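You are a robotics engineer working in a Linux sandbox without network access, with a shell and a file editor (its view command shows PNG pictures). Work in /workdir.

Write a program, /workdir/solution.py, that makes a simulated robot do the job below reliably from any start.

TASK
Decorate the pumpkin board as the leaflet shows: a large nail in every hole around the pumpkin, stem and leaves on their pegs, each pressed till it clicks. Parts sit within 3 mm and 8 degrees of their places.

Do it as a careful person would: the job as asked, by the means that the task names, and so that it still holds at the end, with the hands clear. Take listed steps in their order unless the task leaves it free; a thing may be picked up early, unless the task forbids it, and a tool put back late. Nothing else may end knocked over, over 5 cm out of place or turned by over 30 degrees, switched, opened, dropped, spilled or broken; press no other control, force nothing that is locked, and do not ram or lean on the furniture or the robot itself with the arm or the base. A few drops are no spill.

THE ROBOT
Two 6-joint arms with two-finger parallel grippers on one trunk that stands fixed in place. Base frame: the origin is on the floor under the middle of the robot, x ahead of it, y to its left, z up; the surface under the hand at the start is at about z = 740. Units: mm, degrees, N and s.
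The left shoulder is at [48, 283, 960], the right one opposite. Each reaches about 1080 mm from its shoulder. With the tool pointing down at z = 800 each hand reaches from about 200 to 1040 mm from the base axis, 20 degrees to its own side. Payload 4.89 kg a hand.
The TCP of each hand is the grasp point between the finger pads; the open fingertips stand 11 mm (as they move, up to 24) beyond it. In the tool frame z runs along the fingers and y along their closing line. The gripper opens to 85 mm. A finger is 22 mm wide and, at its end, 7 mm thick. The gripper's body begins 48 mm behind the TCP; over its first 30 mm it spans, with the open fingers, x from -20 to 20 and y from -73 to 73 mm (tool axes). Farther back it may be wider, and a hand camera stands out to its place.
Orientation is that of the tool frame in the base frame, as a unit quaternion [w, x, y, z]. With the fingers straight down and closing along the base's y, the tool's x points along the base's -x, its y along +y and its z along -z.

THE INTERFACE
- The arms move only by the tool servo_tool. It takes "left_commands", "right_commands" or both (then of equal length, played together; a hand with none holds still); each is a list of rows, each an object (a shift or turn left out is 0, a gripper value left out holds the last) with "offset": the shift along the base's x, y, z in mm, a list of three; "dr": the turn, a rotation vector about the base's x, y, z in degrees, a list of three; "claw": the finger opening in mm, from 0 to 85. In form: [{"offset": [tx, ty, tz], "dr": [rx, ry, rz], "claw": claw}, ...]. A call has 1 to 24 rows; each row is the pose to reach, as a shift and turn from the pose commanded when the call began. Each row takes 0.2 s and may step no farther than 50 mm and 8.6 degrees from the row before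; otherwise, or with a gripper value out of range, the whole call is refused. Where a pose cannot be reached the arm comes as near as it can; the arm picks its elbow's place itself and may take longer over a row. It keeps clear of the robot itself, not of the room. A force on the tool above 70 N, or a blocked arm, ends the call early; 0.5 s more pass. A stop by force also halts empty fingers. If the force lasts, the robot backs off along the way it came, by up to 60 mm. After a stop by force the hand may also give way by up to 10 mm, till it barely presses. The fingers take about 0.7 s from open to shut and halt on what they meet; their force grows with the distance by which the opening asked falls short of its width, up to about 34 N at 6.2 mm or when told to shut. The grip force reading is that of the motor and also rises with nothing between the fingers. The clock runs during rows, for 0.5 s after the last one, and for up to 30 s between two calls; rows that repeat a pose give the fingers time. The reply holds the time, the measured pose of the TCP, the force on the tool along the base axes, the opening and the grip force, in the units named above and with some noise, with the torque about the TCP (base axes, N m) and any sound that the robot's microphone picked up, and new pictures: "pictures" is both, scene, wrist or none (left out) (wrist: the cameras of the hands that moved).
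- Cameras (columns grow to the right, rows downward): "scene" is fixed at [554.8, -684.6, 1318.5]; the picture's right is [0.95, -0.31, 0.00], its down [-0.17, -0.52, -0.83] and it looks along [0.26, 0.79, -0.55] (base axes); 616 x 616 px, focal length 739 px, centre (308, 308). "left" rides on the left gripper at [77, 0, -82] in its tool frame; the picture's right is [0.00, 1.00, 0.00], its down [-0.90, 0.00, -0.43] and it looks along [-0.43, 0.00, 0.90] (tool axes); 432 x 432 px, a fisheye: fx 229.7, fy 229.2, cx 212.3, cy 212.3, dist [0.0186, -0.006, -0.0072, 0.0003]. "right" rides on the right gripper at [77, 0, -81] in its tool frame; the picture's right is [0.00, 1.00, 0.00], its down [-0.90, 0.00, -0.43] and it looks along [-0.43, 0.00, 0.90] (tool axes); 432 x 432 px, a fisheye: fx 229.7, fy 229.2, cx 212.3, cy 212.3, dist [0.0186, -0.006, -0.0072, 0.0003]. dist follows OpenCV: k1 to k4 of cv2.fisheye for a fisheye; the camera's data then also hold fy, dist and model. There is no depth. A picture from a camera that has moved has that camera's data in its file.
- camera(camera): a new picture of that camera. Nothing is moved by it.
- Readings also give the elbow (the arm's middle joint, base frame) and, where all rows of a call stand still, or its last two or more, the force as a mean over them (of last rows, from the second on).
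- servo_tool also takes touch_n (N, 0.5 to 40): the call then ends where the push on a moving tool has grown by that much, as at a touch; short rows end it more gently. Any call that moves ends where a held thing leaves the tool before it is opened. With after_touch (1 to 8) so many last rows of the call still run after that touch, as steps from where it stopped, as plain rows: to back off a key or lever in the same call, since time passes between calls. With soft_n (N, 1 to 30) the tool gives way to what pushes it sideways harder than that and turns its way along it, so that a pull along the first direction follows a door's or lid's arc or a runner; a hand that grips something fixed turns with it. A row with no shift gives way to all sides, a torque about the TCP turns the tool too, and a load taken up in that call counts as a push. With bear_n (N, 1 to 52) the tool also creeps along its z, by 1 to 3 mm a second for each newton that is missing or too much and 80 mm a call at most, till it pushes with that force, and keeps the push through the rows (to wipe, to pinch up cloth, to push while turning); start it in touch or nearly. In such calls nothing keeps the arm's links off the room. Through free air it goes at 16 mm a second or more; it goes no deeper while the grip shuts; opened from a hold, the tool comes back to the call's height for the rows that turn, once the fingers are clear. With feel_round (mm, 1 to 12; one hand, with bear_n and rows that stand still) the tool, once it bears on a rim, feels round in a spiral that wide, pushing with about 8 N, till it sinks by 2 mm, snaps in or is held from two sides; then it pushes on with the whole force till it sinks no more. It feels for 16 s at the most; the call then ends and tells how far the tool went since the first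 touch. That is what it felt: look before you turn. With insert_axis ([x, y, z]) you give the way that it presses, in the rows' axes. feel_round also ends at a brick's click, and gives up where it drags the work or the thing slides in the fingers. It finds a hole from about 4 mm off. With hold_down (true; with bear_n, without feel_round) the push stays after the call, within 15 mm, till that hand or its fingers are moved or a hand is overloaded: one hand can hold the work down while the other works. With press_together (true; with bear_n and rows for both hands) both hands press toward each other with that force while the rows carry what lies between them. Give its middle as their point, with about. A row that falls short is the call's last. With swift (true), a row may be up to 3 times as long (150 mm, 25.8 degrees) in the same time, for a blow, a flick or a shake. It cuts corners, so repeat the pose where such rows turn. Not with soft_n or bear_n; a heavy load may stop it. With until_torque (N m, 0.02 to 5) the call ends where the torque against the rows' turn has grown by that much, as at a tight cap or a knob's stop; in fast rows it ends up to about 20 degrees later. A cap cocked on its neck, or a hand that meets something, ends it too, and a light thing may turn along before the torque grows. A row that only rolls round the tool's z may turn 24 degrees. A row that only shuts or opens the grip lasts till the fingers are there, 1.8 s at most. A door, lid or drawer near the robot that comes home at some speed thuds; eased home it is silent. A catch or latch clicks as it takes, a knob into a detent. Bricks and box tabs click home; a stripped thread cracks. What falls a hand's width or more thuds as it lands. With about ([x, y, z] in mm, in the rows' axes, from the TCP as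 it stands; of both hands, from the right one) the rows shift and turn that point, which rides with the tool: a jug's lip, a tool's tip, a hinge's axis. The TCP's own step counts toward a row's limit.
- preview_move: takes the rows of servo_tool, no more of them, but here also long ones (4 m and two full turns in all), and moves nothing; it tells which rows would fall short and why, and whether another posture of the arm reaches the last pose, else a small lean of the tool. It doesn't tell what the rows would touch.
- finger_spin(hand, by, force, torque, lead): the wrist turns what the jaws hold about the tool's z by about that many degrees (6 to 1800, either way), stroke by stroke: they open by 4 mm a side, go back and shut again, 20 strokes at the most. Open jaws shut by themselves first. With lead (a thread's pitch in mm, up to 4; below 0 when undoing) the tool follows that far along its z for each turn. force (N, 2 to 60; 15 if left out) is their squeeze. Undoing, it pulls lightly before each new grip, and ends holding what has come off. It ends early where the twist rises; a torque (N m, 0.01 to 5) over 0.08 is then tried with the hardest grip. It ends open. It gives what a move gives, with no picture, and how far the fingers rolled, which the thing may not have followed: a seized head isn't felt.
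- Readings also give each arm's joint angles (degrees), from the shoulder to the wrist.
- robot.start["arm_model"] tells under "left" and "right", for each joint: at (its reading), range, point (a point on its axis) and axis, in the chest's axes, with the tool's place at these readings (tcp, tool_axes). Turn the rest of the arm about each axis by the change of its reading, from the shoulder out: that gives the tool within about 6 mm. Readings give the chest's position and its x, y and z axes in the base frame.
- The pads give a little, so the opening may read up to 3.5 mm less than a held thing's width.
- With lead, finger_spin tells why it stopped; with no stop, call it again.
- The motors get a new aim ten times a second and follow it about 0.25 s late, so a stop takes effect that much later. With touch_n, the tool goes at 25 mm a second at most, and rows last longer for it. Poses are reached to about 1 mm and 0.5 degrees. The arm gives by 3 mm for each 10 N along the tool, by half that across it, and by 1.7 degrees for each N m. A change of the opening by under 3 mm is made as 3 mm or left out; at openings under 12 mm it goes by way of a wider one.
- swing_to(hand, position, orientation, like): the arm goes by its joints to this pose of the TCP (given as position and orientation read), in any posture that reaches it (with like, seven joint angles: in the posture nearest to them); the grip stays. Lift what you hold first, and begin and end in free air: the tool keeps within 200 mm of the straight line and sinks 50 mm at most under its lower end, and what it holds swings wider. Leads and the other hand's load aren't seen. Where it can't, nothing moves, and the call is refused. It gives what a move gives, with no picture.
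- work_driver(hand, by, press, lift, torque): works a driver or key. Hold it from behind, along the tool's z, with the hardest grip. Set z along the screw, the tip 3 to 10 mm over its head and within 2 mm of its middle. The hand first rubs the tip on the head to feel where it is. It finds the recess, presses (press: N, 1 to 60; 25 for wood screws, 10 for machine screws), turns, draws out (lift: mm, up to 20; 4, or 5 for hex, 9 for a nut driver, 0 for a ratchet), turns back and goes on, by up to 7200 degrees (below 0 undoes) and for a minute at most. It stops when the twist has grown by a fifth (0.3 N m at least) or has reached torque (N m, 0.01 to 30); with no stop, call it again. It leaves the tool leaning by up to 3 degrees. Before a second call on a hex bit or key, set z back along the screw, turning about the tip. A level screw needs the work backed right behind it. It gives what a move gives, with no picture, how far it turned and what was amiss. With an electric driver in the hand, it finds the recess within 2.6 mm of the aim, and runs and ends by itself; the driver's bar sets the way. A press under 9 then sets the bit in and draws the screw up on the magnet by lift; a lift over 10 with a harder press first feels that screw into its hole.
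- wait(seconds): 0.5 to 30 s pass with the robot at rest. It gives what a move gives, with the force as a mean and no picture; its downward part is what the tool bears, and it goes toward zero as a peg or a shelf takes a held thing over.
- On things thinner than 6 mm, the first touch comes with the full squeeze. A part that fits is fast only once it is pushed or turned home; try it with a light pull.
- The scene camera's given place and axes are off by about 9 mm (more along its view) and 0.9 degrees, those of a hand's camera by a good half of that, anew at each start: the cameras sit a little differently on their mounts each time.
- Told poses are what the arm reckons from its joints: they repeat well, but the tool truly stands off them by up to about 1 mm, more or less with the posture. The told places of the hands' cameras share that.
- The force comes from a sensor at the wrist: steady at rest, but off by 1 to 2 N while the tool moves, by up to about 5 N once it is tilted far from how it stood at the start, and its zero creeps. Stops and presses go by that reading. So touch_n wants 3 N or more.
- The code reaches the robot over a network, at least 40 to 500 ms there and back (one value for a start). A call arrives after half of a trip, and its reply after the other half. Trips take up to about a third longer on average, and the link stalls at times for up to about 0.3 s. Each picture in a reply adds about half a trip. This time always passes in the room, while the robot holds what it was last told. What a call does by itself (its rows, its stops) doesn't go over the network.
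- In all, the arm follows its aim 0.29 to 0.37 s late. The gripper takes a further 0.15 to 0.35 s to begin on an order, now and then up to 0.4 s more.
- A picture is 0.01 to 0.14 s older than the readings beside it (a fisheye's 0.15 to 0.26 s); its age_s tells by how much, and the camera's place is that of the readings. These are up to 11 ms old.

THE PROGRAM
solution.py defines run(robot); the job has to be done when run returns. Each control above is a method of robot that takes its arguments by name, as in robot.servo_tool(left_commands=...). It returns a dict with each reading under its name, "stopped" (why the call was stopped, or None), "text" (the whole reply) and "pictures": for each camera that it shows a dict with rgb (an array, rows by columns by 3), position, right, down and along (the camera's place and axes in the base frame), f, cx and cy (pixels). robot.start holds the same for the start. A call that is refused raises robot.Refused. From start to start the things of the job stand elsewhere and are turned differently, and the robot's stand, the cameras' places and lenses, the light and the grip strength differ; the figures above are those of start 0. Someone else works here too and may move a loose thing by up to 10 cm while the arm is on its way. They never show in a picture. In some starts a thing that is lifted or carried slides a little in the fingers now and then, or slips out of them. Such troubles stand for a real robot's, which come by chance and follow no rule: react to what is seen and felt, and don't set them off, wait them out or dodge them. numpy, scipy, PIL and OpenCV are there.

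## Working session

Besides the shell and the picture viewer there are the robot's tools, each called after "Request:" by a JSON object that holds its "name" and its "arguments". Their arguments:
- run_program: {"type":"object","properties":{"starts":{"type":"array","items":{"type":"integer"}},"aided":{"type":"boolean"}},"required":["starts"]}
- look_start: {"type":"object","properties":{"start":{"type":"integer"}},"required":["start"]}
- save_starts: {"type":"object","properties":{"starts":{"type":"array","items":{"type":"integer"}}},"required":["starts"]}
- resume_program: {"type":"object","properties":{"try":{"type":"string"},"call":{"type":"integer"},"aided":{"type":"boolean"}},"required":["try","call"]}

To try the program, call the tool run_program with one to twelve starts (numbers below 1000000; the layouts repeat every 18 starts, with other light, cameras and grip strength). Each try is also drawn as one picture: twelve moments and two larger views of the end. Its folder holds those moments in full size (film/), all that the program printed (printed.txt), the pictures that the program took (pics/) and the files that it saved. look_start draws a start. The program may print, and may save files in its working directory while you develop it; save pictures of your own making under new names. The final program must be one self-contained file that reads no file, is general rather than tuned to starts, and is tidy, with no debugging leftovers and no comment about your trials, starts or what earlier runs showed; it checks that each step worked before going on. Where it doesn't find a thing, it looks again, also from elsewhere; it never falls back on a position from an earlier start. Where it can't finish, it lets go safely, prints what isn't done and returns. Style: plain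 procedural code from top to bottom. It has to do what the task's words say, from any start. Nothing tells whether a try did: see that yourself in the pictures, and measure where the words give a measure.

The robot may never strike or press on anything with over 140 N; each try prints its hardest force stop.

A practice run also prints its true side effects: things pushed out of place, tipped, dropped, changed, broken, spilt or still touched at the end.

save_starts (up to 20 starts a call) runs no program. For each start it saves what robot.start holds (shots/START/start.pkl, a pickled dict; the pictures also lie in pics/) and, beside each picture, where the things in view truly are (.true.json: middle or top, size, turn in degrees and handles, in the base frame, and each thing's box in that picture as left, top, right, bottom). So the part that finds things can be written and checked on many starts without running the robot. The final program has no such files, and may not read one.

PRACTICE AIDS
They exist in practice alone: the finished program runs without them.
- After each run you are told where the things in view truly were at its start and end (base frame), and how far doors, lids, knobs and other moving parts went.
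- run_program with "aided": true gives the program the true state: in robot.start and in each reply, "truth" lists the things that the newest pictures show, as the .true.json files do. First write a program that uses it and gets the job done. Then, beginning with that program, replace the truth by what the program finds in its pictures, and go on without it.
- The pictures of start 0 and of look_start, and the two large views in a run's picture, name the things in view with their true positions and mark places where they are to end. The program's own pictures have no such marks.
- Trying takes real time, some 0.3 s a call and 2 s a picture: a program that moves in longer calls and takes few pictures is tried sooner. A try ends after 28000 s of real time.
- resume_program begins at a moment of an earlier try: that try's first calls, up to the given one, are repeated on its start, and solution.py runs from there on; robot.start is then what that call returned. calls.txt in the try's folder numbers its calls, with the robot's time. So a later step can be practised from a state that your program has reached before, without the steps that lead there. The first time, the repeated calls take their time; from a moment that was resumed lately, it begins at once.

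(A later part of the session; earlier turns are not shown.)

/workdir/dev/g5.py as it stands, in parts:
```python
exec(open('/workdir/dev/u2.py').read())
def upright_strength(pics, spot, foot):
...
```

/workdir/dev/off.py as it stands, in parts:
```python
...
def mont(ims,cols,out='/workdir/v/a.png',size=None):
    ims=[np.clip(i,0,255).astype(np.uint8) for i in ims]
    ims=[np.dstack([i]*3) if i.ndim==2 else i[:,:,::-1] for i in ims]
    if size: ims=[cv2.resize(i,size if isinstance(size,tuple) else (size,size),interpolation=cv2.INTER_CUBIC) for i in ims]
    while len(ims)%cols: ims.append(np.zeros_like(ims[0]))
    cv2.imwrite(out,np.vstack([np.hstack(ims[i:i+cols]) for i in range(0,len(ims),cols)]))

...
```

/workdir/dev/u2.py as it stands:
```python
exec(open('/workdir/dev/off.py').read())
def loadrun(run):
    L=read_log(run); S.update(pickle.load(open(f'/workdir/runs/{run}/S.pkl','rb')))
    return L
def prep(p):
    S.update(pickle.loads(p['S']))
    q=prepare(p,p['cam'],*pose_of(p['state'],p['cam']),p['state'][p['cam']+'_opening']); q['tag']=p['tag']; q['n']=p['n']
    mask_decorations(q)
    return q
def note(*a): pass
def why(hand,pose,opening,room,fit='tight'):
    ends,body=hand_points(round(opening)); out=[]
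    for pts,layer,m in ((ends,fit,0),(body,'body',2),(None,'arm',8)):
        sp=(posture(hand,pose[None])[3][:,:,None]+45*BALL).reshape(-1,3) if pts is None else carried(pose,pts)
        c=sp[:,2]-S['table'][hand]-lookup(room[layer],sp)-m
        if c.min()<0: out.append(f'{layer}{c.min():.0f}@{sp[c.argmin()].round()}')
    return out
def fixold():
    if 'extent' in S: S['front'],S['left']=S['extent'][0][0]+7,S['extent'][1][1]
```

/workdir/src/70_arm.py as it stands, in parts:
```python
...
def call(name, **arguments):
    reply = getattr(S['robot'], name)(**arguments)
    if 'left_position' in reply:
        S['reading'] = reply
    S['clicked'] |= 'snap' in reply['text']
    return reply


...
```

Request:
{"name": "run_program", "arguments": {"starts": [48,33], "aided": true}}

```text
start 48: the program crashed; ended at 316 s after 146 calls; force stops 0; side effects: none; picture: runs/018_start48/film.png
truly, at the start (base frame, mm): drilled pumpkin board middle [810.0, 25.0, 753.0], turned -90.0 degrees; large nail middle [639.0, -70.0, 743.0], turned -88.0 degrees; large nail middle [635.0, 232.0, 743.0], turned 88.0 degrees; large nail middle [817.0, 308.0, 743.0], turned 94.0 degrees; large nail middle [516.0, 193.0, 743.0], turned -143.0 degrees; large nail middle [635.0, 138.0, 743.0], turned 154.0 degrees; large nail middle [720.0, 248.0, 767.0], turned 66.0 degrees; large nail middle [792.0, 368.0, 743.0], turned 136.0 degrees; large nail middle [526.0, -12.0, 743.0], turned -146.0 degrees; large nail middle [676.0, -259.0, 743.0], turned -98.0 degrees; large nail middle [627.0, -178.0, 743.0], turned 156.0 degrees; large nail middle [545.0, -235.0, 743.0], turned 161.0 degrees; large nail middle [612.0, 20.0, 743.0], turned 138.0 degrees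; curly stem middle [903.0, -204.0, 746.0], turned 75.0 degrees; thick green leaf middle [898.0, 204.0, 746.0], turned -87.0 degrees; thick yellow leaf middle [593.0, 84.0, 746.0], turned 1.0 degrees
truly, at the end (base frame, mm): drilled pumpkin board middle [810.0, 25.0, 753.0], turned -90.0 degrees; large nail middle [635.0, 232.0, 743.0], turned 88.0 degrees; large nail middle [817.0, 308.0, 743.0], turned 94.0 degrees; large nail middle [516.0, 193.0, 743.0], turned -143.0 degrees; large nail middle [635.0, 138.0, 743.0], turned 154.0 degrees; large nail middle [725.0, 247.0, 774.0], turned 80.0 degrees; large nail middle [792.0, 368.0, 743.0], turned 136.0 degrees; large nail middle [526.0, -12.0, 743.0], turned -146.0 degrees; large nail middle [627.0, -178.0, 743.0], turned 156.0 degrees; large nail middle [545.0, -235.0, 743.0], turned 161.0 degrees; large nail middle [612.0, 20.0, 743.0], turned 138.0 degrees; curly stem middle [903.0, -204.0, 746.0], turned 75.0 degrees; thick green leaf middle [898.0, 204.0, 746.0], turned -87.0 degrees; thick yellow leaf middle [593.0, 84.0, 746.0], turned 1.0 degrees; nail block middle [766.0, 238.0, 749.0], turned -77.0 degrees; curved rib middle [683.0, -481.0, 822.0], turned 90.0 degrees
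130 t288 TRIAL 0 0 0 w 10.70 f [0.8, -0.8, 0.4] [-3.3, 2.1, 3.7] [1.6, -0.6, -1.7] b0 [ 3.25  9.99 13.  ] 0.90 b1 [-8.73 -1.17  0.95] 0.69
cpu 73 MB 495 pics 60 surveys [0] trouble 0
Traceback (most recent call last):
  File "solution.py", line 1960, in run
    try: _run(robot)
         ~~~~^^^^^^^
  File "solution.py", line 1950, in run
    follow(hand, np.r_[np.repeat(strokes, 3, 0), [raised(start, 9 if mode==1 else 16)] * 3])
    ~~~~~~^^^^^^^^^^^^^^^^^^^^^^^^^^^^^^^^^^^^^^^^^^^^^^^^^^^^^^^^^^^^^^^^^^^^^^^^^^^^^^^^^^
  File "solution.py", line 1371, in follow
    raise RuntimeError(f'the {hand} hand was stopped on its way')
RuntimeError: the left hand was stopped on its way

start 33: the program ran to its end; ended at 608 s after 327 calls; force stops 0; side effects: sg nail3 is still touched; picture: runs/018_start33/film.png
truly, at the start (base frame, mm): drilled pumpkin board middle [796.0, 13.0, 753.0], turned -89.0 degrees; large nail middle [869.0, 178.0, 743.0], turned -24.0 degrees; large nail middle [779.0, 354.0, 743.0], turned -180.0 degrees; large nail middle [593.0, 38.0, 743.0], turned -131.0 degrees; large nail middle [772.0, 205.0, 766.0], turned 50.0 degrees; large nail middle [534.0, 252.0, 743.0], turned 26.0 degrees; large nail middle [612.0, -100.0, 743.0], turned -140.0 degrees; large nail middle [718.0, 338.0, 743.0], turned 145.0 degrees; large nail middle [521.0, 193.0, 743.0], turned 137.0 degrees; large nail middle [606.0, 142.0, 743.0], turned -169.0 degrees; large nail middle [724.0, -259.0, 743.0], turned 159.0 degrees; large nail middle [943.0, -179.0, 743.0], turned -67.0 degrees; large nail middle [961.0, -243.0, 743.0], turned -23.0 degrees; large nail middle [596.0, -51.0, 743.0], turned -95.0 degrees; large nail middle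 [967.0, 20.0, 743.0], turned 53.0 degrees; large nail middle [569.0, -146.0, 743.0], turned 162.0 degrees
truly, at the end (base frame, mm): drilled pumpkin board middle [796.0, 13.0, 753.0], turned -89.0 degrees; large nail middle [869.0, 178.0, 743.0], turned -24.0 degrees; large nail middle [779.0, 354.0, 743.0], turned -180.0 degrees; large nail middle [593.0, 38.0, 743.0], turned -131.0 degrees; large nail middle [769.0, 203.0, 802.0], turned 44.0 degrees; large nail middle [534.0, 252.0, 743.0], turned 26.0 degrees; large nail middle [612.0, -100.0, 743.0], turned -140.0 degrees; large nail middle [718.0, 338.0, 743.0], turned 145.0 degrees; large nail middle [521.0, 193.0, 743.0], turned 137.0 degrees; large nail middle [606.0, 142.0, 743.0], turned -169.0 degrees; large nail middle [724.0, -259.0, 743.0], turned 159.0 degrees; large nail middle [943.0, -179.0, 743.0], turned -67.0 degrees; large nail middle [961.0, -243.0, 743.0], turned -23.0 degrees; large nail middle [596.0, -51.0, 743.0], turned -95.0 degrees; large nail middle [967.0, 20.0, 743.0], turned 53.0 degrees; large nail middle [569.0, -146.0, 743.0], turned 162.0 degrees
131 t246 TRIAL 0 0 0 w 10.70 f [0.4, 0.0, 0.4] [0.6, 0.2, 0.6] [0.4, 0.0, -0.3] b0 [ 0.47 -0.17 -0.23] 1.00 b1 [-0.24  0.13  0.05] 0.96
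151 t286 TRIAL 0 0 1 w 10.70 f [0.0, -0.3, -0.1] [0.0, -0.2, 0.7] [0.7, -0.4, 0.3] b0 [-0.34 -0.13 -0.04] 0.95 b1 [-2.66 -0.25 -1.33] 0.95
169 t313 TRIAL 0 2 0 w 10.70 f [0.4, -0.2, 0.6] [0.3, -0.8, 0.8] [-0.2, -0.1, 0.4] b0 [-2.6   0.24 -1.23] 0.97 b1 [0.   0.   0.04] 0.96
189 t353 TRIAL 0 2 1 w 10.70 f [0.6, -0.3, 0.5] [0.0, -0.1, 0.5] [0.5, -0.9, 1.0] b0 [0.31 1.9  0.67] 0.95 b1 [-1.92  0.54 -0.63] 0.96
207 t382 TRIAL 60 0 0 w 10.40 f [0.6, 0.1, -0.4] [0.9, -0.1, 0.1] [0.5, -0.3, -0.1] b0 [-1.93  1.24 -0.39] 0.76 b1 [-0.16 -0.71  0.23] 0.90
227 t421 TRIAL 60 0 1 w 10.70 f [0.7, 0.2, 0.6] [1.0, 0.1, 0.5] [1.3, -0.4, 0.4] b0 [-0.04 -0.27  0.14] 0.72 b1 [-0.87 -1.78 -1.25] 0.79
245 t448 TRIAL 60 -2 0 w 10.70 f [0.6, -0.1, -0.3] [1.2, -1.0, 0.3] [1.2, -0.2, -1.5] b0 [ 0.55 -2.21 -1.31] 0.73 b1 [-5.1   9.42 -0.15] 0.61
265 t488 TRIAL 60 -2 1 w 10.70 f [0.0, -0.1, -0.2] [0.8, -0.2, 0.0] [1.4, -0.3, -0.3] b0 [ 1.43 -1.49  0.42] 0.78 b1 [ 0.3  -2.23 -0.36] 0.90
283 t518 TRIAL -60 1 0 w 10.70 f [-0.3, -0.4, 0.8] [-0.2, -0.1, 0.7] [-0.7, 0.0, -1.2] b0 [ 0.75 -3.2  -0.67] 0.96 b1 [-1.29 -1.9  -5.43] 0.59
303 t558 TRIAL -60 1 1 w 10.70 f [-0.9, -1.0, 0.0] [-0.3, -0.6, 0.5] [0.4, 0.6, 1.0] b0 [ 2.27  1.98 -5.89] 0.89 b1 [ 0.07  0.41 -0.32] 0.94
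325 t606 TRIAL -30 0 2 w 10.70 f [0.1, -0.4, 1.2] [-0.4, -0.6, 0.8] [-0.1, 0.1, 0.6] b0 [ 0.63  0.89 -0.5 ] 0.92 b1 [-2.96  1.96 -0.42] 0.92
cpu 74 MB 495 pics 98 surveys [0] trouble 0
```

```bash
cd /workdir; tail -8 runs/018_start48/notes.txt | cut -c1-260; tail -35 runs/018_start48/calls.txt | tr '\n' ';'; python3 - <<'E'
exec(open('/workdir/dev/u2.py').read())
L=loadrun('018_start48'); ims=[]
for p in L[-7:]:
    print(p['n'],p['tag'],p['state']['left_position'],p['state']['left_opening'],[t for t in p['truth'] if 'block' in t['name'] or t['centre'][2]>760 and 'nail' in t['name']])
    im=np.ascontiguousarray(p['rgb'].copy()); cv2.putText(im,str(p['n']),(5,20),0,0.6,(255,0,0),2); ims.append(im)
mont(ims[1:],3,size=600)
E
```

```text
115 t229 SURVEY [('st', [919.0, -200.0, 76.0], 1.0), ('ye', [608.0, 81.0, 1.0], 1.0), ('gr', [895.0, 218.0, 274.0], 1.0), ('na', [969.0, -253.0, 288.0], 1.03), ('na', [612.0, 19.0, 205.0], 1.01), ('na', [792.0, 368.0, 204.0], 1.01), ('na', [516.0, 192.0, 149.0
120 t269 look nail [719.67 247.57   0.  ] 0.73 -> (array([719.67, 248.07,   0.  ]), 0.97, 1.0)
130 t288 TRIAL 0 0 0 w 10.70 f [0.8, -0.8, 0.4] [-3.3, 2.1, 3.7] [1.6, -0.6, -1.7] b0 [ 3.25  9.99 13.  ] 0.90 b1 [-8.73 -1.17  0.95] 0.69
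131 t291 back 7.44
138 t300 look nail [719.67 248.07   0.  ] 0.97 -> (array([714.43, 245.65,   0.  ]), 0.99, 1.0)
146 t315 TEXT stopped in row 1 (left hand): the held thing left the tool; the commanded pose is now the measured one
112 225.5 s servo_tool;113 225.8 s camera;114 228.8 s servo_tool;115 229.1 s camera;116 261.1 s servo_tool;117 266.5 s servo_tool;118 266.8 s camera;119 268.8 s servo_tool;120 269.1 s camera;121 271.2 s servo_tool;122 272.6 s servo_tool;123 275.4 s wait;124 278.6 s servo_tool;125 280.2 s servo_tool;126 280.5 s camera;127 283.6 s wait;128 285.6 s servo_tool;129 288.4 s wait;130 288.7 s camera;131 290.7 s servo_tool;132 292.3 s servo_tool;133 294.3 s servo_tool;134 295.9 s servo_tool;135 297.7 s servo_tool;136 298.1 s camera;137 300.0 s servo_tool;138 300.4 s camera;139 302.4 s servo_tool;140 303.8 s servo_tool;141 306.6 s wait;142 309.8 s servo_tool;143 311.4 s servo_tool;144 311.7 s camera;145 314.8 s wait;146 315.4 s servo_tool;118 look_over/look_before_grip/run [807.7, 268.5, 840.3] 50.4 [{'name': 'large nail', 'centre': [720.0, 248.0, 767.0], 'size': [11.0, 11.0, 40.0], 'yaw': 66.0, 'tilt': 0, 'foot_top_z': [746.0, 787.0]}]
120 look_before_grip/run/run [702.2, 248.0, 827.0] 50.4 [{'name': 'large nail', 'centre': [720.0, 248.0, 767.0], 'size': [11.0, 11.0, 40.0], 'yaw': 66.0, 'tilt': 0, 'foot_top_z': [746.0, 787.0]}]
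126 run/run/<module> [702.6, 247.9, 797.5] 10.7 [{'name': 'large nail', 'centre': [719.0, 248.0, 767.0], 'size': [11.0, 11.0, 40.0], 'yaw': 80.0, 'tilt': 1, 'foot_top_z': [747.0, 787.0]}]
130 run/run/<module> [702.4, 247.9, 806.6] 10.5 [{'name': 'large nail', 'centre': [709.0, 248.0, 775.0], 'size': [11.0, 11.0, 40.0], 'yaw': 80.0, 'tilt': 5, 'foot_top_z': [754.0, 795.0]}]
136 look_over/look_before_grip/run [807.5, 269.2, 840.1] 50.4 [{'name': 'large nail', 'centre': [712.0, 248.0, 774.0], 'size': [11.0, 11.0, 40.0], 'yaw': 79.0, 'tilt': 3, 'foot_top_z': [753.0, 794.0]}]
138 look_before_grip/run/run [701.9, 247.7, 827.7] 50.4 [{'name': 'large nail', 'centre': [712.0, 248.0, 774.0], 'size': [11.0, 11.0, 40.0], 'yaw': 79.0, 'tilt': 3, 'foot_top_z': [753.0, 794.0]}]
144 run/run/<module> [697.4, 245.8, 797.5] 10.5 [{'name': 'large nail', 'centre': [714.0, 246.0, 774.0], 'size': [11.0, 11.0, 40.0], 'yaw': 79.0, 'tilt': 3, 'foot_top_z': [754.0, 795.0]}]
```

View /workdir/v/a.png

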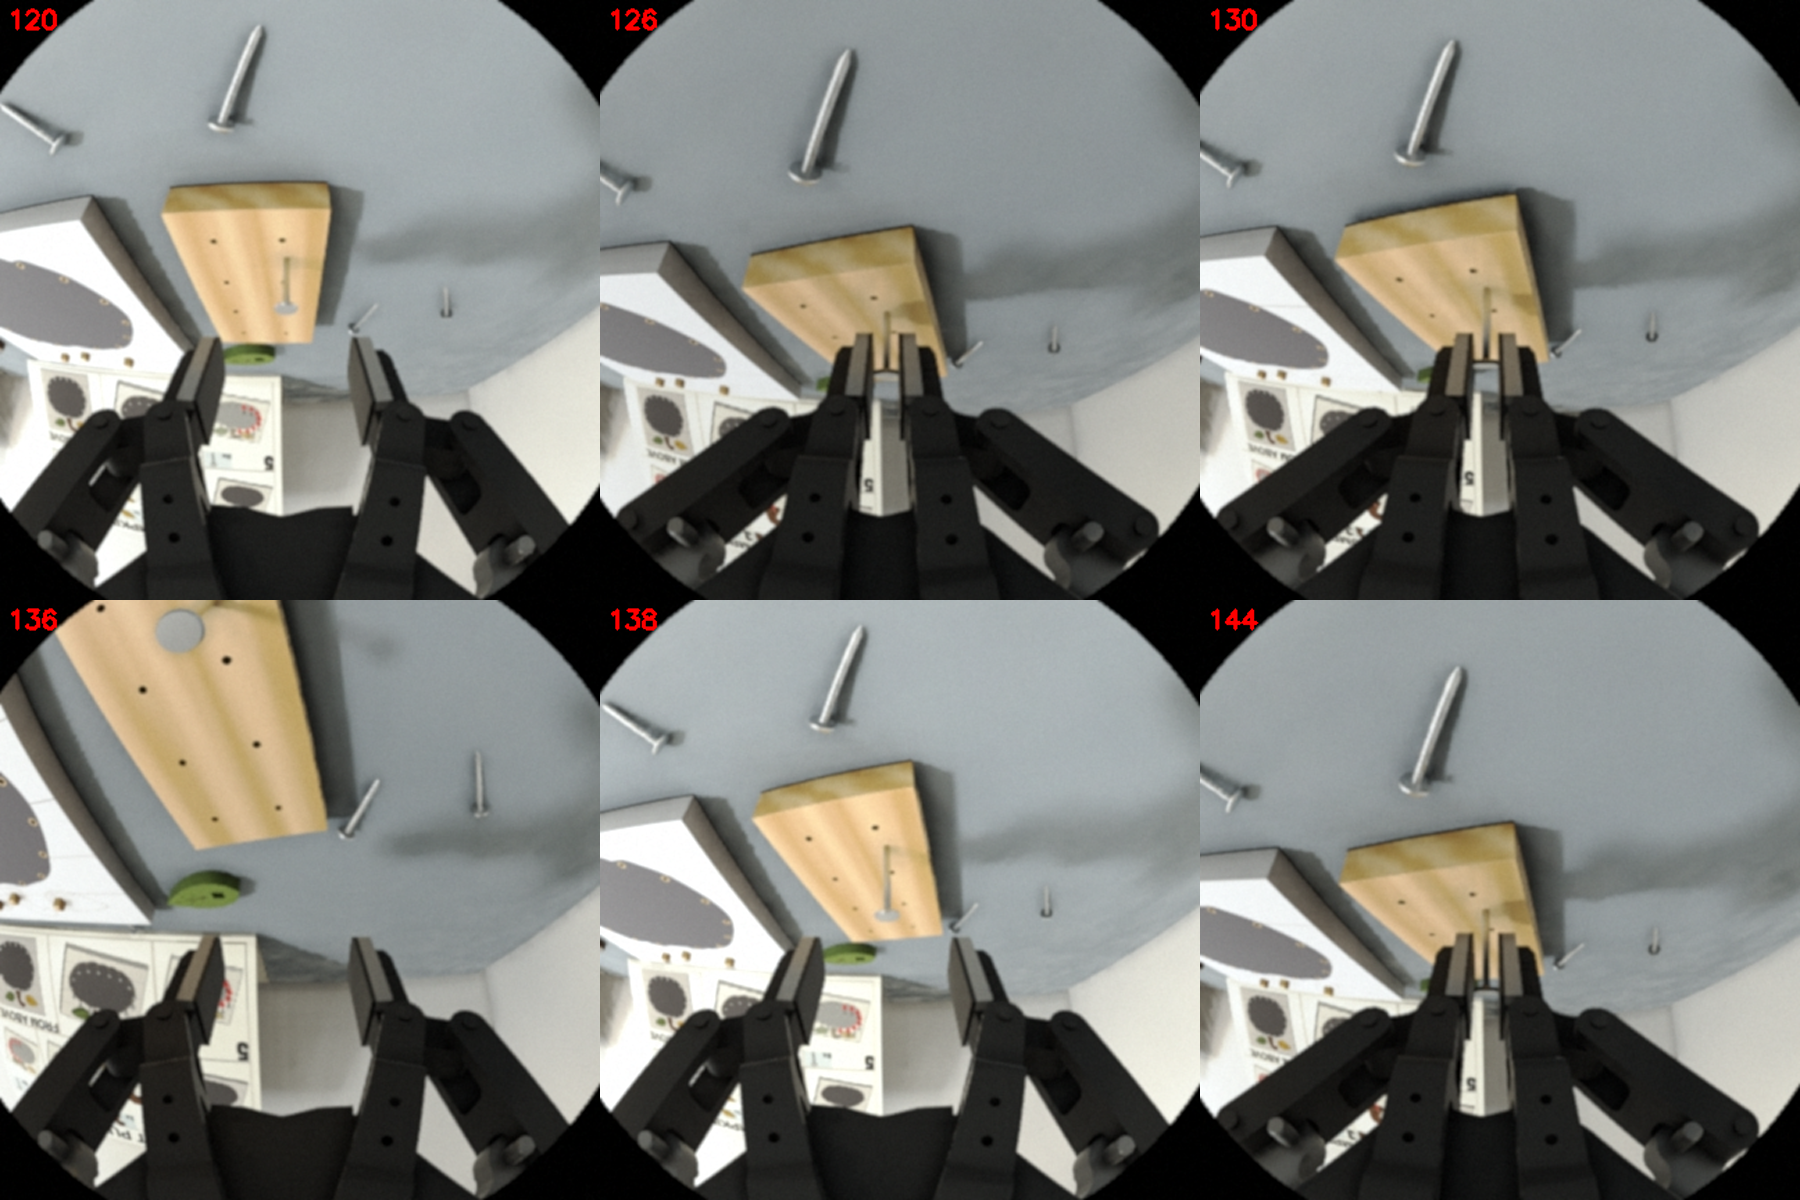

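```bash
cd /workdir && ls && wc -l src/*.py && cat dev/b.sh && cat src/00_head.py src/10_geom.py
```

```text
__pycache__
dev
pics
runs
shots
solution.py
src
start0
v
   46 src/00_head.py
  152 src/10_geom.py
  157 src/30_board.py
  205 src/40_map.py
  370 src/50_things.py
  171 src/60_plan.py
  193 src/65_grips.py
  136 src/70_arm.py
  160 src/75_survey.py
  306 src/80_act.py
   99 src/90_run.py
 1995 total
#!/bin/bash
cd /workdir; cat src/[0-8]*.py dev/hook.py "$@" > solution.py; python3 -m py_compile solution.py
"""Decorates the pumpkin board: stem, leaves, the right eight nails, then the left eight.

Units are mm, degrees and N. A hand's attitude is (yaw, tilt): yaw about the vertical, tilt about
the fingers' closing line, positive where the hand's camera goes up.
"""
from functools import lru_cache
from itertools import islice

import cv2
import numpy as np
from scipy import ndimage
from scipy.optimize import least_squares
from scipy.spatial.transform import Rotation

HANDS = ('right', 'left')
SIDE = {'right': -1, 'left': 1}
UP = np.array([0.0, 0.0, 1.0])

# The kit, in the board's frame: origin in the board's middle, the stem toward +y.
BOARD_HALF, BOARD_THICK = 125.0, 18.0
HOLES = np.array([
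    (26.75, 53.2), (58.44, 44.05), (83.4, 20.77), (96.23, -10.18), (91.62, -43.75), (75.33, -73.31),
    (45.78, -88.27), (13.99, -94.16), (-19.61, -93.68), (-51.39, -91.79), (-79.91, -73.62),
    (-96.27, -43.92), (-97.33, -10.3), (-82.4, 20.4), (-60.0, 45.38), (-27.31, 54.77)])
PLANK_LINES = (-77.0, -25.0, 25.0, 72.5)
PUMPKIN_MIDDLE = np.array([0.0, -20.0])
PUMPKIN_RADII = np.array([
    102.2, 102.0, 101.6, 100.4, 98.3, 96.0, 93.9, 92.9, 88.4, 85.3, 82.0, 82.8, 81.8, 78.4, 74.8,
    73.7, 74.9, 78.7, 83.0, 84.5, 86.6, 90.0, 93.2, 94.7, 95.7, 95.9, 96.9, 98.4, 100.7, 103.0,
    104.8, 105.7, 105.1, 104.8, 103.9, 103.2, 101.8, 99.7, 97.9, 95.5, 89.3, 89.7, 86.4, 82.1, 83.8,
    83.6, 81.5, 83.8, 87.3, 88.2, 88.3, 90.0, 94.8, 97.2, 98.3, 98.6, 99.4, 100.3, 100.9, 101.3])

PART_THICK, PEG_TALL, PEG_HALF = 12.0, 9.0, 4.0
PEGS = {'stem': np.array([-0.5, 73.4]), 'yellow leaf': np.array([-53.4, 82.3]), 'green leaf': np.array([39.6, 85.4])}
STEM_CORNERS = np.array([
    (-14.3, 60.2), (13.5, 60.2), (11.8, 76), (7.8, 93), (0.5, 106.5), (-10.8, 114.5), (-24.5, 112.3),
    (-31.3, 102.4), (-23.5, 97.5), (-16.5, 101.3), (-10.3, 95.2), (-9.7, 79)])
LEAF_ENDS = {'yellow leaf': np.array([(-36.7, 79.5), (-99.5, 92.2)]), 'green leaf': np.array([(22.8, 81.4), (84.8, 96.0)])}
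LEAF_HALF_WIDTHS = np.array([0, 8.5, 13.4, 15.8, 16.9, 16.8, 16.4, 14.5, 12.8, 10.2, 7.3, 4.0, 0])
BLOCK = np.array([(-74, -36), (74, -36), (74, 36), (-74, 36)], float)
SQUARE = np.array([(-1, -1), (1, -1), (1, 1), (-1, 1)], float)
NAIL_LENGTH, HEAD_BACK, HEAD_RADIUS, NAIL_SLOPE, NAIL_STANDS = 39.0, 19.0, 5.5, 6.0, 28.0

SURE = 0.5  # The score from which on something seen is taken for real.
S = {}  # All that is known of the robot, the table and the job so far.


# ---------------------------------------------------------------- geometry and cameras

def turn(vector):
    return Rotation.from_rotvec(np.asarray(vector, float), degrees=True).as_matrix()


def attitude(yaw, tilt):
    """The tool's axes, as columns."""
    yaw, tilt = np.broadcast_arrays(np.radians(yaw), np.radians(tilt))
    c, s, ct, st = np.cos(yaw), np.sin(yaw), np.cos(tilt), np.sin(tilt)
    rows = [-c * ct, -s, -c * st, -s * ct, c, -s * st, st, 0 * st, -ct]
    return np.stack(rows, -1).reshape(yaw.shape + (3, 3))


def wrap(angle):
    return (angle + 180) % 360 - 180


def along(heading):
    a = np.radians(heading)
    return np.stack([np.cos(a), np.sin(a)], -1)


def heading_of(vector):
    return np.degrees(np.arctan2(vector[1], vector[0]))


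def placed(pose, points):
    """Points of a thing's own frame in the base frame; pose is (x, y, yaw)."""
    c, s = along(pose[2])
    return np.asarray(points, float) @ np.array([[c, s], [-s, c]]) + pose[:2]


def at_height(points, z):
    points = np.asarray(points, float)
    return np.concatenate([points[..., :2], np.zeros_like(points[..., :1]) + np.asarray(z)[..., None]], -1)


def normals_of(outline):
    tangent = np.roll(outline, -1, 0) - np.roll(outline, 1, 0)
    return np.c_[tangent[:, 1], -tangent[:, 0]] / np.linalg.norm(tangent, axis=1)[:, None]


def edge_points(outline, spacing):
    """Points along the sides of an anticlockwise outline, with their outward normals."""
    points, normals = [], []
    for a, b in zip(outline, np.roll(outline, -1, 0)):
        length = np.linalg.norm(b - a)
        n = max(1, round(length / spacing))
        points += [a + (b - a) * (k + 0.5) / n for k in range(n)]
        normals += [np.array([b[1] - a[1], a[0] - b[0]]) / length] * n
    return np.array(points), np.array(normals)


def camera_of(pic, mount=None):
    """The camera's place and axes, corrected for how it truly sits on its mount."""
    mount = S['mount'][pic['hand']] if mount is None else mount
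    key = tuple(mount)
    if pic.get('key') != key:
        pic['key'] = key
        pic['camera'] = pic['place'] + pic['axes'] @ mount[:3], pic['axes'] @ turn(mount[3:])
    return pic['camera']


def stretch(pic, angle):
    k, a = pic['dist'], angle * angle
    return 1 + a * (k[0] + a * (k[1] + a * (k[2] + a * k[3])))


def project(pic, points, mount=None):
    place, axes = camera_of(pic, mount)
    q = (np.asarray(points, float) - place) @ axes
    r = np.hypot(q[..., 0], q[..., 1]) + 1e-9
    angle = np.minimum(np.arctan2(r, q[..., 2]), 1.45)
    s = angle * stretch(pic, angle) / r
    return np.stack([pic['cx'] + pic['f'] * s * q[..., 0], pic['cy'] + pic['fy'] * s * q[..., 1]], -1)


def sample(pic, points, layer, blend=cv2.INTER_LINEAR):
    """A layer of the picture's size, read where the picture shows these points."""
    uv = project(pic, points).astype(np.float32)
    shape = uv.shape[:-1]
    flat = uv.reshape(-1, 2)
    padded = np.concatenate([flat, np.zeros((-len(flat) % 512, 2), np.float32)]).reshape(-1, 512, 2)
    out = cv2.remap(layer, padded, None, blend)
    return out.reshape(-1, *out.shape[2:])[:len(flat)].reshape(shape + out.shape[2:])


def mixed(pic, shares):
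    """A layer of so much of the picture's red, green and blue."""
    return cv2.transform(pic['rgb'].astype(np.float32), np.array([shares], np.float32))


def visible(pic, points):
    return sample(pic, points, pic['clear'], cv2.INTER_NEAREST) > 0


def grid(middle, half, step):
    """A square of points; columns run along x, rows along y."""
    a = np.arange(-round(half / step), round(half / step) + 1) * step
    return np.stack(np.meshgrid(a, a), -1) + middle[:2]


def fingertip(opening):
    return np.sqrt(57.5 ** 2 - (opening / 2 - 5.5) ** 2) - 33.0


def finger_boxes(opening):
    """The fingers and their links as boxes (x0, x1, y0, y1, z0, z1) in the tool frame."""
    y, tip = opening / 2, fingertip(opening)
    boxes = [(-11, 11, y, y + 7, tip - 36, tip), (-8, 8, y, y + 13.5, tip - 36, tip - 5),
             (-19, 19, y, y + 16, tip - 54, tip - 36), (-14, 14, y + 10, y + 32, -95, tip - 42)]
    return boxes + [(x0, x1, -y1, -y0, z0, z1) for x0, x1, y0, y1, z0, z1 in boxes]


def corners_of(box):
    return np.array([(x, y, z) for x in box[:2] for y in box[2:4] for z in box[4:]], float)


def hull_of(pic, points):
    return cv2.convexHull(np.round(project(pic, points)).astype(np.int32))


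def prepare(raw, hand, position, axes, opening):
    """A picture with its layers, and with the fingers and the lens's rim masked."""
    rgb = np.asarray(raw['rgb'], np.float32)
    u, _, vt = np.linalg.svd(np.array([raw['right'], raw['down'], raw['along']], float).T)
    logs = np.log(cv2.GaussianBlur(rgb, (0, 0), 0.8) + 8)
    glare = np.clip((rgb.mean(2, keepdims=True) - 215) / 25, 0, 1)
    pic = dict(hand=hand, place=np.array(raw['position'], float), axes=u @ vt, tool=(position, axes), opening=opening,
               rgb=rgb.astype(np.uint8), grey=rgb.mean(2), hue=logs[..., :2] - logs[..., 1:] + 0.04 * glare,
               **{k: raw[k] for k in ('f', 'fy', 'cx', 'cy', 'dist')})
    mask_fingers(pic)
    return pic


def mask_fingers(pic):
    position, axes = pic['tool']
    rows, columns = np.indices(pic['grey'].shape)
    hidden = (np.hypot(columns - pic['cx'], rows - pic['cy']) > 1.08 * pic['f']).astype(np.uint8)
    hidden[[0, -1]] = hidden[:, [0, -1]] = 1
    y = pic['opening'] / 2
    shapes = [corners_of(box) for box in finger_boxes(pic['opening'])]
    shapes.append(corners_of((-25, 25, -75, 75, -90, -66)))
    for side in (-1, 1):
        shapes.append(np.r_[corners_of((-19, 19, side * 5, side * 20, -80, -72)),
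                            corners_of((-19, 19, side * y, side * (y + 16), -40, -30))])
    for shape in shapes:
        cv2.fillConvexPoly(hidden, hull_of(pic, shape @ axes.T + position), 1)
    pic['clear'] = 1 - cv2.dilate(hidden, np.ones((7, 7), np.uint8))
```

```bash
cd /workdir && cat src/70_arm.py src/75_survey.py
```

```text
# ---------------------------------------------------------------- moving the hands

def call(name, **arguments):
    reply = getattr(S['robot'], name)(**arguments)
    if 'left_position' in reply:
        S['reading'] = reply
    S['clicked'] |= 'snap' in reply['text']
    return reply


def measured(hand):
    w, x, y, z = S['reading'][hand + '_orientation']
    return np.array(S['reading'][hand + '_position'], float), Rotation.from_quat([x, y, z, w]).as_matrix()


def opening_of(hand):
    return S['reading'][hand + '_opening']


def mask_decorations(pic):
    """Masks the nails that stand in the board and the parts that are fast on it."""
    top = board_top(pic['hand'])
    solids = [(HOLES[hole] + radius * along(np.arange(0, 360, 30)), heights) for hole in set(S['set']) - set(PEGS)
              for radius, heights in ((3, (0, NAIL_STANDS)), (7.5, (NAIL_STANDS - 2, NAIL_STANDS + 1)))]
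    solids += [(PEGS[name] + part_outline(name) + 3.5 * normals_of(part_outline(name)), (0, PART_THICK + 1))
               for name in set(S['done']) & set(PEGS)]
    for outline, heights in solids:
        corners = np.concatenate([at_height(placed(S['board'], outline), top + height) for height in heights])
        cv2.fillConvexPoly(pic['clear'], hull_of(pic, corners), 0)


def look(hand):
    raw = call('camera', camera=hand)['pictures'][hand]
    pic = prepare(raw, hand, *measured(hand), opening_of(hand))
    mask_decorations(pic)
    return pic


def take_bearings(hand):
    """Goes on from where the hand is found to be."""
    position, axes = S['told'][hand] = measured(hand)
    yaw = heading_of(axes[:2, 1]) - 90
    tilt = np.degrees(np.arctan2(axes[2, 0], -axes[2, 2]))
    S['pose'][hand] = unwound(hand, np.r_[position, yaw, tilt])


def trim(hand):
    """In free air: takes up what the arm's own aim has drifted from the pose that it was told."""
    (position, axes), (told, told_axes) = measured(hand), S['told'][hand]
    S['told'][hand] = (position + told) / 2, told_axes
    if np.degrees(Rotation.from_matrix(axes @ told_axes.T).magnitude()) > 0.9:
        take_bearings(hand)


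def lose(hand):
    """Notes where to look for the held thing: where it came from, and first where the hand is."""
    S['search'] = [S['held']['thing']['pose'][:2], measured(hand)[0][:2]]
    S['held'] = None


def follow(hand, poses, opening=None, touch=None):
    """Plays the poses, one to a row. Returns whether a touch ended the move; any other stop is trouble."""
    for first in range(0, len(poses), 24):
        position, axes = S['told'][hand]
        rows = [dict(offset=(pose[:3] - position).tolist(),
                     dr=Rotation.from_matrix(attitude(*pose[3:]) @ axes.T).as_rotvec(degrees=True).tolist(),
                     **({} if opening is None else {'claw': float(opening)})) for pose in poses[first:first + 24]]
        reply = call('servo_tool', **{hand + '_commands': rows}, **({} if touch is None else {'touch_n': touch}))
        last = np.array(poses[first:first + 24][-1])
        touched = 'as much as was asked' in reply['text']
        if 'left the tool' in reply['text'] and S['held']:
            lose(hand)
        if not touched and (reply['stopped'] or 'stopped in row' in reply['text'] or 'out of reach' in reply['text']):
            take_bearings(hand)
            raise RuntimeError(f'the {hand} hand was stopped on its way')
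        if touched:
            last[2] = measured(hand)[0][2]
        S['pose'][hand], S['told'][hand] = last, (last[:3], attitude(*last[3:]))
        if touched:
            return True
    return False


def glide(hand, goal, opening=None):
    """Goes straight to a pose in free air, and comes to rest there."""
    trim(hand)
    rows = between(unwound(hand, S['pose'][hand]), unwound(hand, goal))
    follow(hand, np.r_[rows, rows[-1:]], opening)


def travel(hand, goal, opening, room):
    """Goes to a pose by a clear way; a hand with a load keeps its grip. Returns whether there was a way."""
    trim(hand)
    load, opening = (S['held']['load'], opening_of(hand)) if S['held'] else (NO_LOAD, opening)
    lifts = np.array([0, 10, 22, 38, 70])
    starts = np.array([raised(S['pose'][hand], lift) for lift in lifts])
    free = np.isfinite(strain(hand, starts, 2.5))
    for width in np.linspace(opening_of(hand), opening, 2 + int(abs(opening - opening_of(hand)) / 10)):
        free &= is_clear(hand, starts, width, room, 5.0, load)
    rows = route(hand, starts[free.argmax()], goal, opening, room, load) if free.any() else None
    if rows is None:
        return False
    if not free[0]:
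        rise(hand, lifts[free.argmax()])
    if abs(opening - opening_of(hand)) > 1.5:
        set_fingers(hand, opening)
    follow(hand, rows)
    return True


def lower(hand, depth, touch=3.5, step=0.6):
    """Lowers the hand by up to this depth; returns whether it met something."""
    return follow(hand, between(S['pose'][hand], raised(S['pose'][hand], -depth), step=step), touch=touch)


def rise(hand, height, step=10.0):
    rows = between(S['pose'][hand], raised(S['pose'][hand], height), step=step)
    follow(hand, np.r_[rows, rows[-1:]])


def set_fingers(hand, opening):
    if call('servo_tool', **{hand + '_commands': [{'claw': float(opening)}]})['stopped']:
        take_bearings(hand)
    return opening_of(hand)


def activate(hand):
    """Makes way for one hand by parking the other."""
    other = S['active']
    if other not in (hand, None) and not travel(other, parked(other), 50, obstacles(other)):
        high = within_reach(other, raised(S['pose'][other], max(S['table'][other] + 130 - S['pose'][other][2], 0)))
        for pose in (high, np.r_[640, 150 * SIDE[other], 950, high[3], 0], parked(other)):
            glide(other, pose)
    S['active'] = hand


# ---------------------------------------------------------------- looking over the table

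HIGH_VIEWS = {'right': ((650, -50, 270, 0), (650, -280, 270, 0), (650, -480, 270, 0), (560, -520, 420, 0),
                        (700, -680, 420, 0), (760, -480, 420, 0), (720, -300, 420, 0), (850, -50, 270, 0),
                        (850, -280, 270, 0), (850, -480, 270, 0), (900, -560, 270, -90), (900, -330, 270, -140)),
              'left': ((650, 350, 270, 0), (650, 130, 270, 0), (850, 130, 270, 0), (850, 350, 270, 0), (900, 300, 270, -140))}
RING_VIEWS = ((10, 0, 190, 0, 0), (20, 0, 105, 0, 0), (-40, 0, 120, 70, -25), (-20, 60, 120, 120, 10),
              (0, -40, 120, -70, -20), (-30, -20, 120, -110, 15))


def within_reach(hand, pose):
    """The pose, drawn back toward the robot as far as the arm needs."""
    poses = np.array([moved(pose, (-back, 0, 0)) for back in range(0, 300, 5)])
    return poses[np.argmax(strain(hand, poses) < 2)]


def look_from(hand, poses):
    """Pictures from those of the poses that can be got to, if need be higher up."""
    activate(hand)
    room, pics = obstacles(hand), []
    for pose in poses:
        for lift in (0, 40, 90):
            goal = within_reach(hand, raised(np.array(pose, float), lift))
            if is_clear(hand, goal[None], 85, room, 10.0)[0] and travel(hand, goal, 85, room):
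                pics.append(look(hand))
                break
    return pics


def look_over(hand, spots, lowest, attitudes=None, opening=85):
    """Pictures from close over the spots, with the hand in one of the attitudes or turned as it suits."""
    activate(hand)
    room, pics = obstacles(hand), []
    for spot in spots:
        handy = [(S['pose'][hand][3] + yaw, tilt, abs(yaw) / 10 + abs(tilt) / 3)
                 for yaw in range(-160, 161, 40) for tilt in (0, 25, -25)]
        poses = islice(viewpoints(hand, spot, attitudes or handy, room, opening, lowest), 5)
        if any(travel(hand, pose, opening, room) for pose in poses):
            pics.append(look(hand))
    return pics


def look_from_high():
    pics = []
    for hand in HANDS:
        activate(None)
        for x, y, height, yaw in HIGH_VIEWS[hand]:
            glide(hand, within_reach(hand, np.array([x, y, S['table'][hand] + height, yaw, 0.0])), 85)
            pics.append(look(hand))
        glide(hand, parked(hand))
        learn_table_hue(hand, [pic for pic in pics if pic['hand'] == hand])
    return pics


def calibrate(hand):
    """Views the board's rings from all sides, to learn how the hand's camera truly sits."""
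    pics = []
    for spread in (1.0, 0.5):
        pics += look_from(hand, [(S['board'][0] + dx, S['board'][1] + SIDE[hand] * dy, S['table'][hand] + height,
                                  SIDE[hand] * yaw * spread, tilt) for dx, dy, height, yaw, tilt in RING_VIEWS])
        pose = adjust_mount(hand, pics, S['board'])
        if pose is not None:
            S['board'] = pose
            S['calibrated'].append(hand)
            return pics
    raise RuntimeError(f'the {hand} camera did not make out the holes')


def follow_board(pic, fit=track_board):
    """Takes the board's pose from a close picture; returns whether the picture showed it."""
    pose = fit(pic, S['board'], [k for k in range(len(HOLES)) if k not in S['set']])
    if pose is not None:
        S['board'] = pose
    return pose is not None


def find_board(hand):
    """Looks at the board from above and finds its pose anew."""
    for dx, dy, height in ((-20, 0, 170), (-40, 40, 240), (-30, -40, 200), (0, 0, 140)):
        middle = placed(S['board'], PUMPKIN_MIDDLE)
        for pic in look_from(hand, [(middle[0] + dx, middle[1] + dy, S['table'][hand] + height, 0, 10)]):
            if follow_board(pic):
                return
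            rough, score = search_board([pic], middle, 130, np.arange(0, 360, 6.0))
            if score > 0.6:
                S['board'] = rough
    raise RuntimeError('the board is not to be seen')


def remember(found):
    """Adds a thing to the known loose ones, or freshens its record; returns whether it is new and sure."""
    known = [thing for thing in S['loose'] if thing['name'] == found['name']
             and (found['name'] != 'nail' or same_nail(found['pose'], thing['pose']))]
    if not known:
        known = [dict(score=0.0, failed=[])]
        S['loose'] += known
    thing = max(known, key=lambda thing: thing['score'])
    news = found['score'] > SURE >= thing['score']
    if found['score'] >= thing['score']:
        thing.update(found)
    return news


def forget(thing):
    """The thing is no longer there; its record stays for the grips that have failed at its place."""
    thing.update(score=0.0, examined=True)


def add_things(pics, part_points, nail_points):
    """Remembers what the pictures show; returns whether any of it is new and sure."""
    news = False
    for name in PEGS:
        part = name not in S['set'] and find_part(name, pics, part_points)
        if part:
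            paint(S['others'], placed(part['pose'], part_outline(name)), 0, 14)
            news |= remember(part)
    for nail in find_loose_nails(pics, nail_points):
        news |= remember(nail)
    return news


def search_around(hand, spot):
    """Looks about a spot for what was moved or dropped; returns whether anything new was found."""
    pics = look_over(hand, [spot] + [spot + 75 * along(bearing) for bearing in (45, 135, 225, 315)], 160)
    return bool(pics) and add_things(pics, grid(spot, 190, 2.0), grid(spot, 160, 1.0))


def survey():
    """Maps the table and finds the board and every loose thing; each survey looks from other places."""
    again = len(S['calibrated']) == len(HANDS)
    S['surveys'].append(len(S['set']))
    shift = again * 60 * along(len(S['surveys']) * 125)
    pics = look_from_high()
    if not S['set']:
        S['board'], score = search_board(pics, np.array([760, 50]), 330, np.arange(0, 360, 6.0), 4.0)
        if score < 0.6:
            raise RuntimeError('the board is not to be seen')
    map_table(pics)
    for pose in S['blocks']:  # A nail may stand anywhere in a block.
        paint(S['others'], placed(pose, BLOCK), BOARD_THICK + NAIL_STANDS)
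    for hand in HANDS:
        if hand in S['calibrated']:
            find_board(hand)
        else:
            pics += calibrate(hand)
        lanes = S['left'] + shift[1] - np.array((900, 765, 630) if hand == 'right' else (210, 350, 490))
        z = S['table'][hand] + 145
        poses = [(x + shift[0], y, z, 0, 0) for x, ys in ((600, lanes), (760, lanes[::-1]), (900, lanes)) for y in ys]
        pics += look_from(hand, poses + [(900, y - 50, z + 15, -140, 0) for y in lanes[::-1]])
        for pose, outline in again * slabs():
            points, normals = edge_points(outline, 80)
            spots = placed(pose, points + 25 * normals)
            pics += look_over(hand, spots[SIDE[hand] * (spots[:, 1] - S['board'][1]) >= 0], 125)
    map_table(pics)
    S['loose'] = []
    add_things(pics, cells(2), cells(1)[360:1400, 100:900])
    S['loose'] += [dict(nail, failed=[]) for nail in find_standing_nails(pics)]
    note('SURVEY', [(t['name'][:2], t['pose'].round().tolist(), round(float(t['score']), 2)) for t in S['loose']])
```

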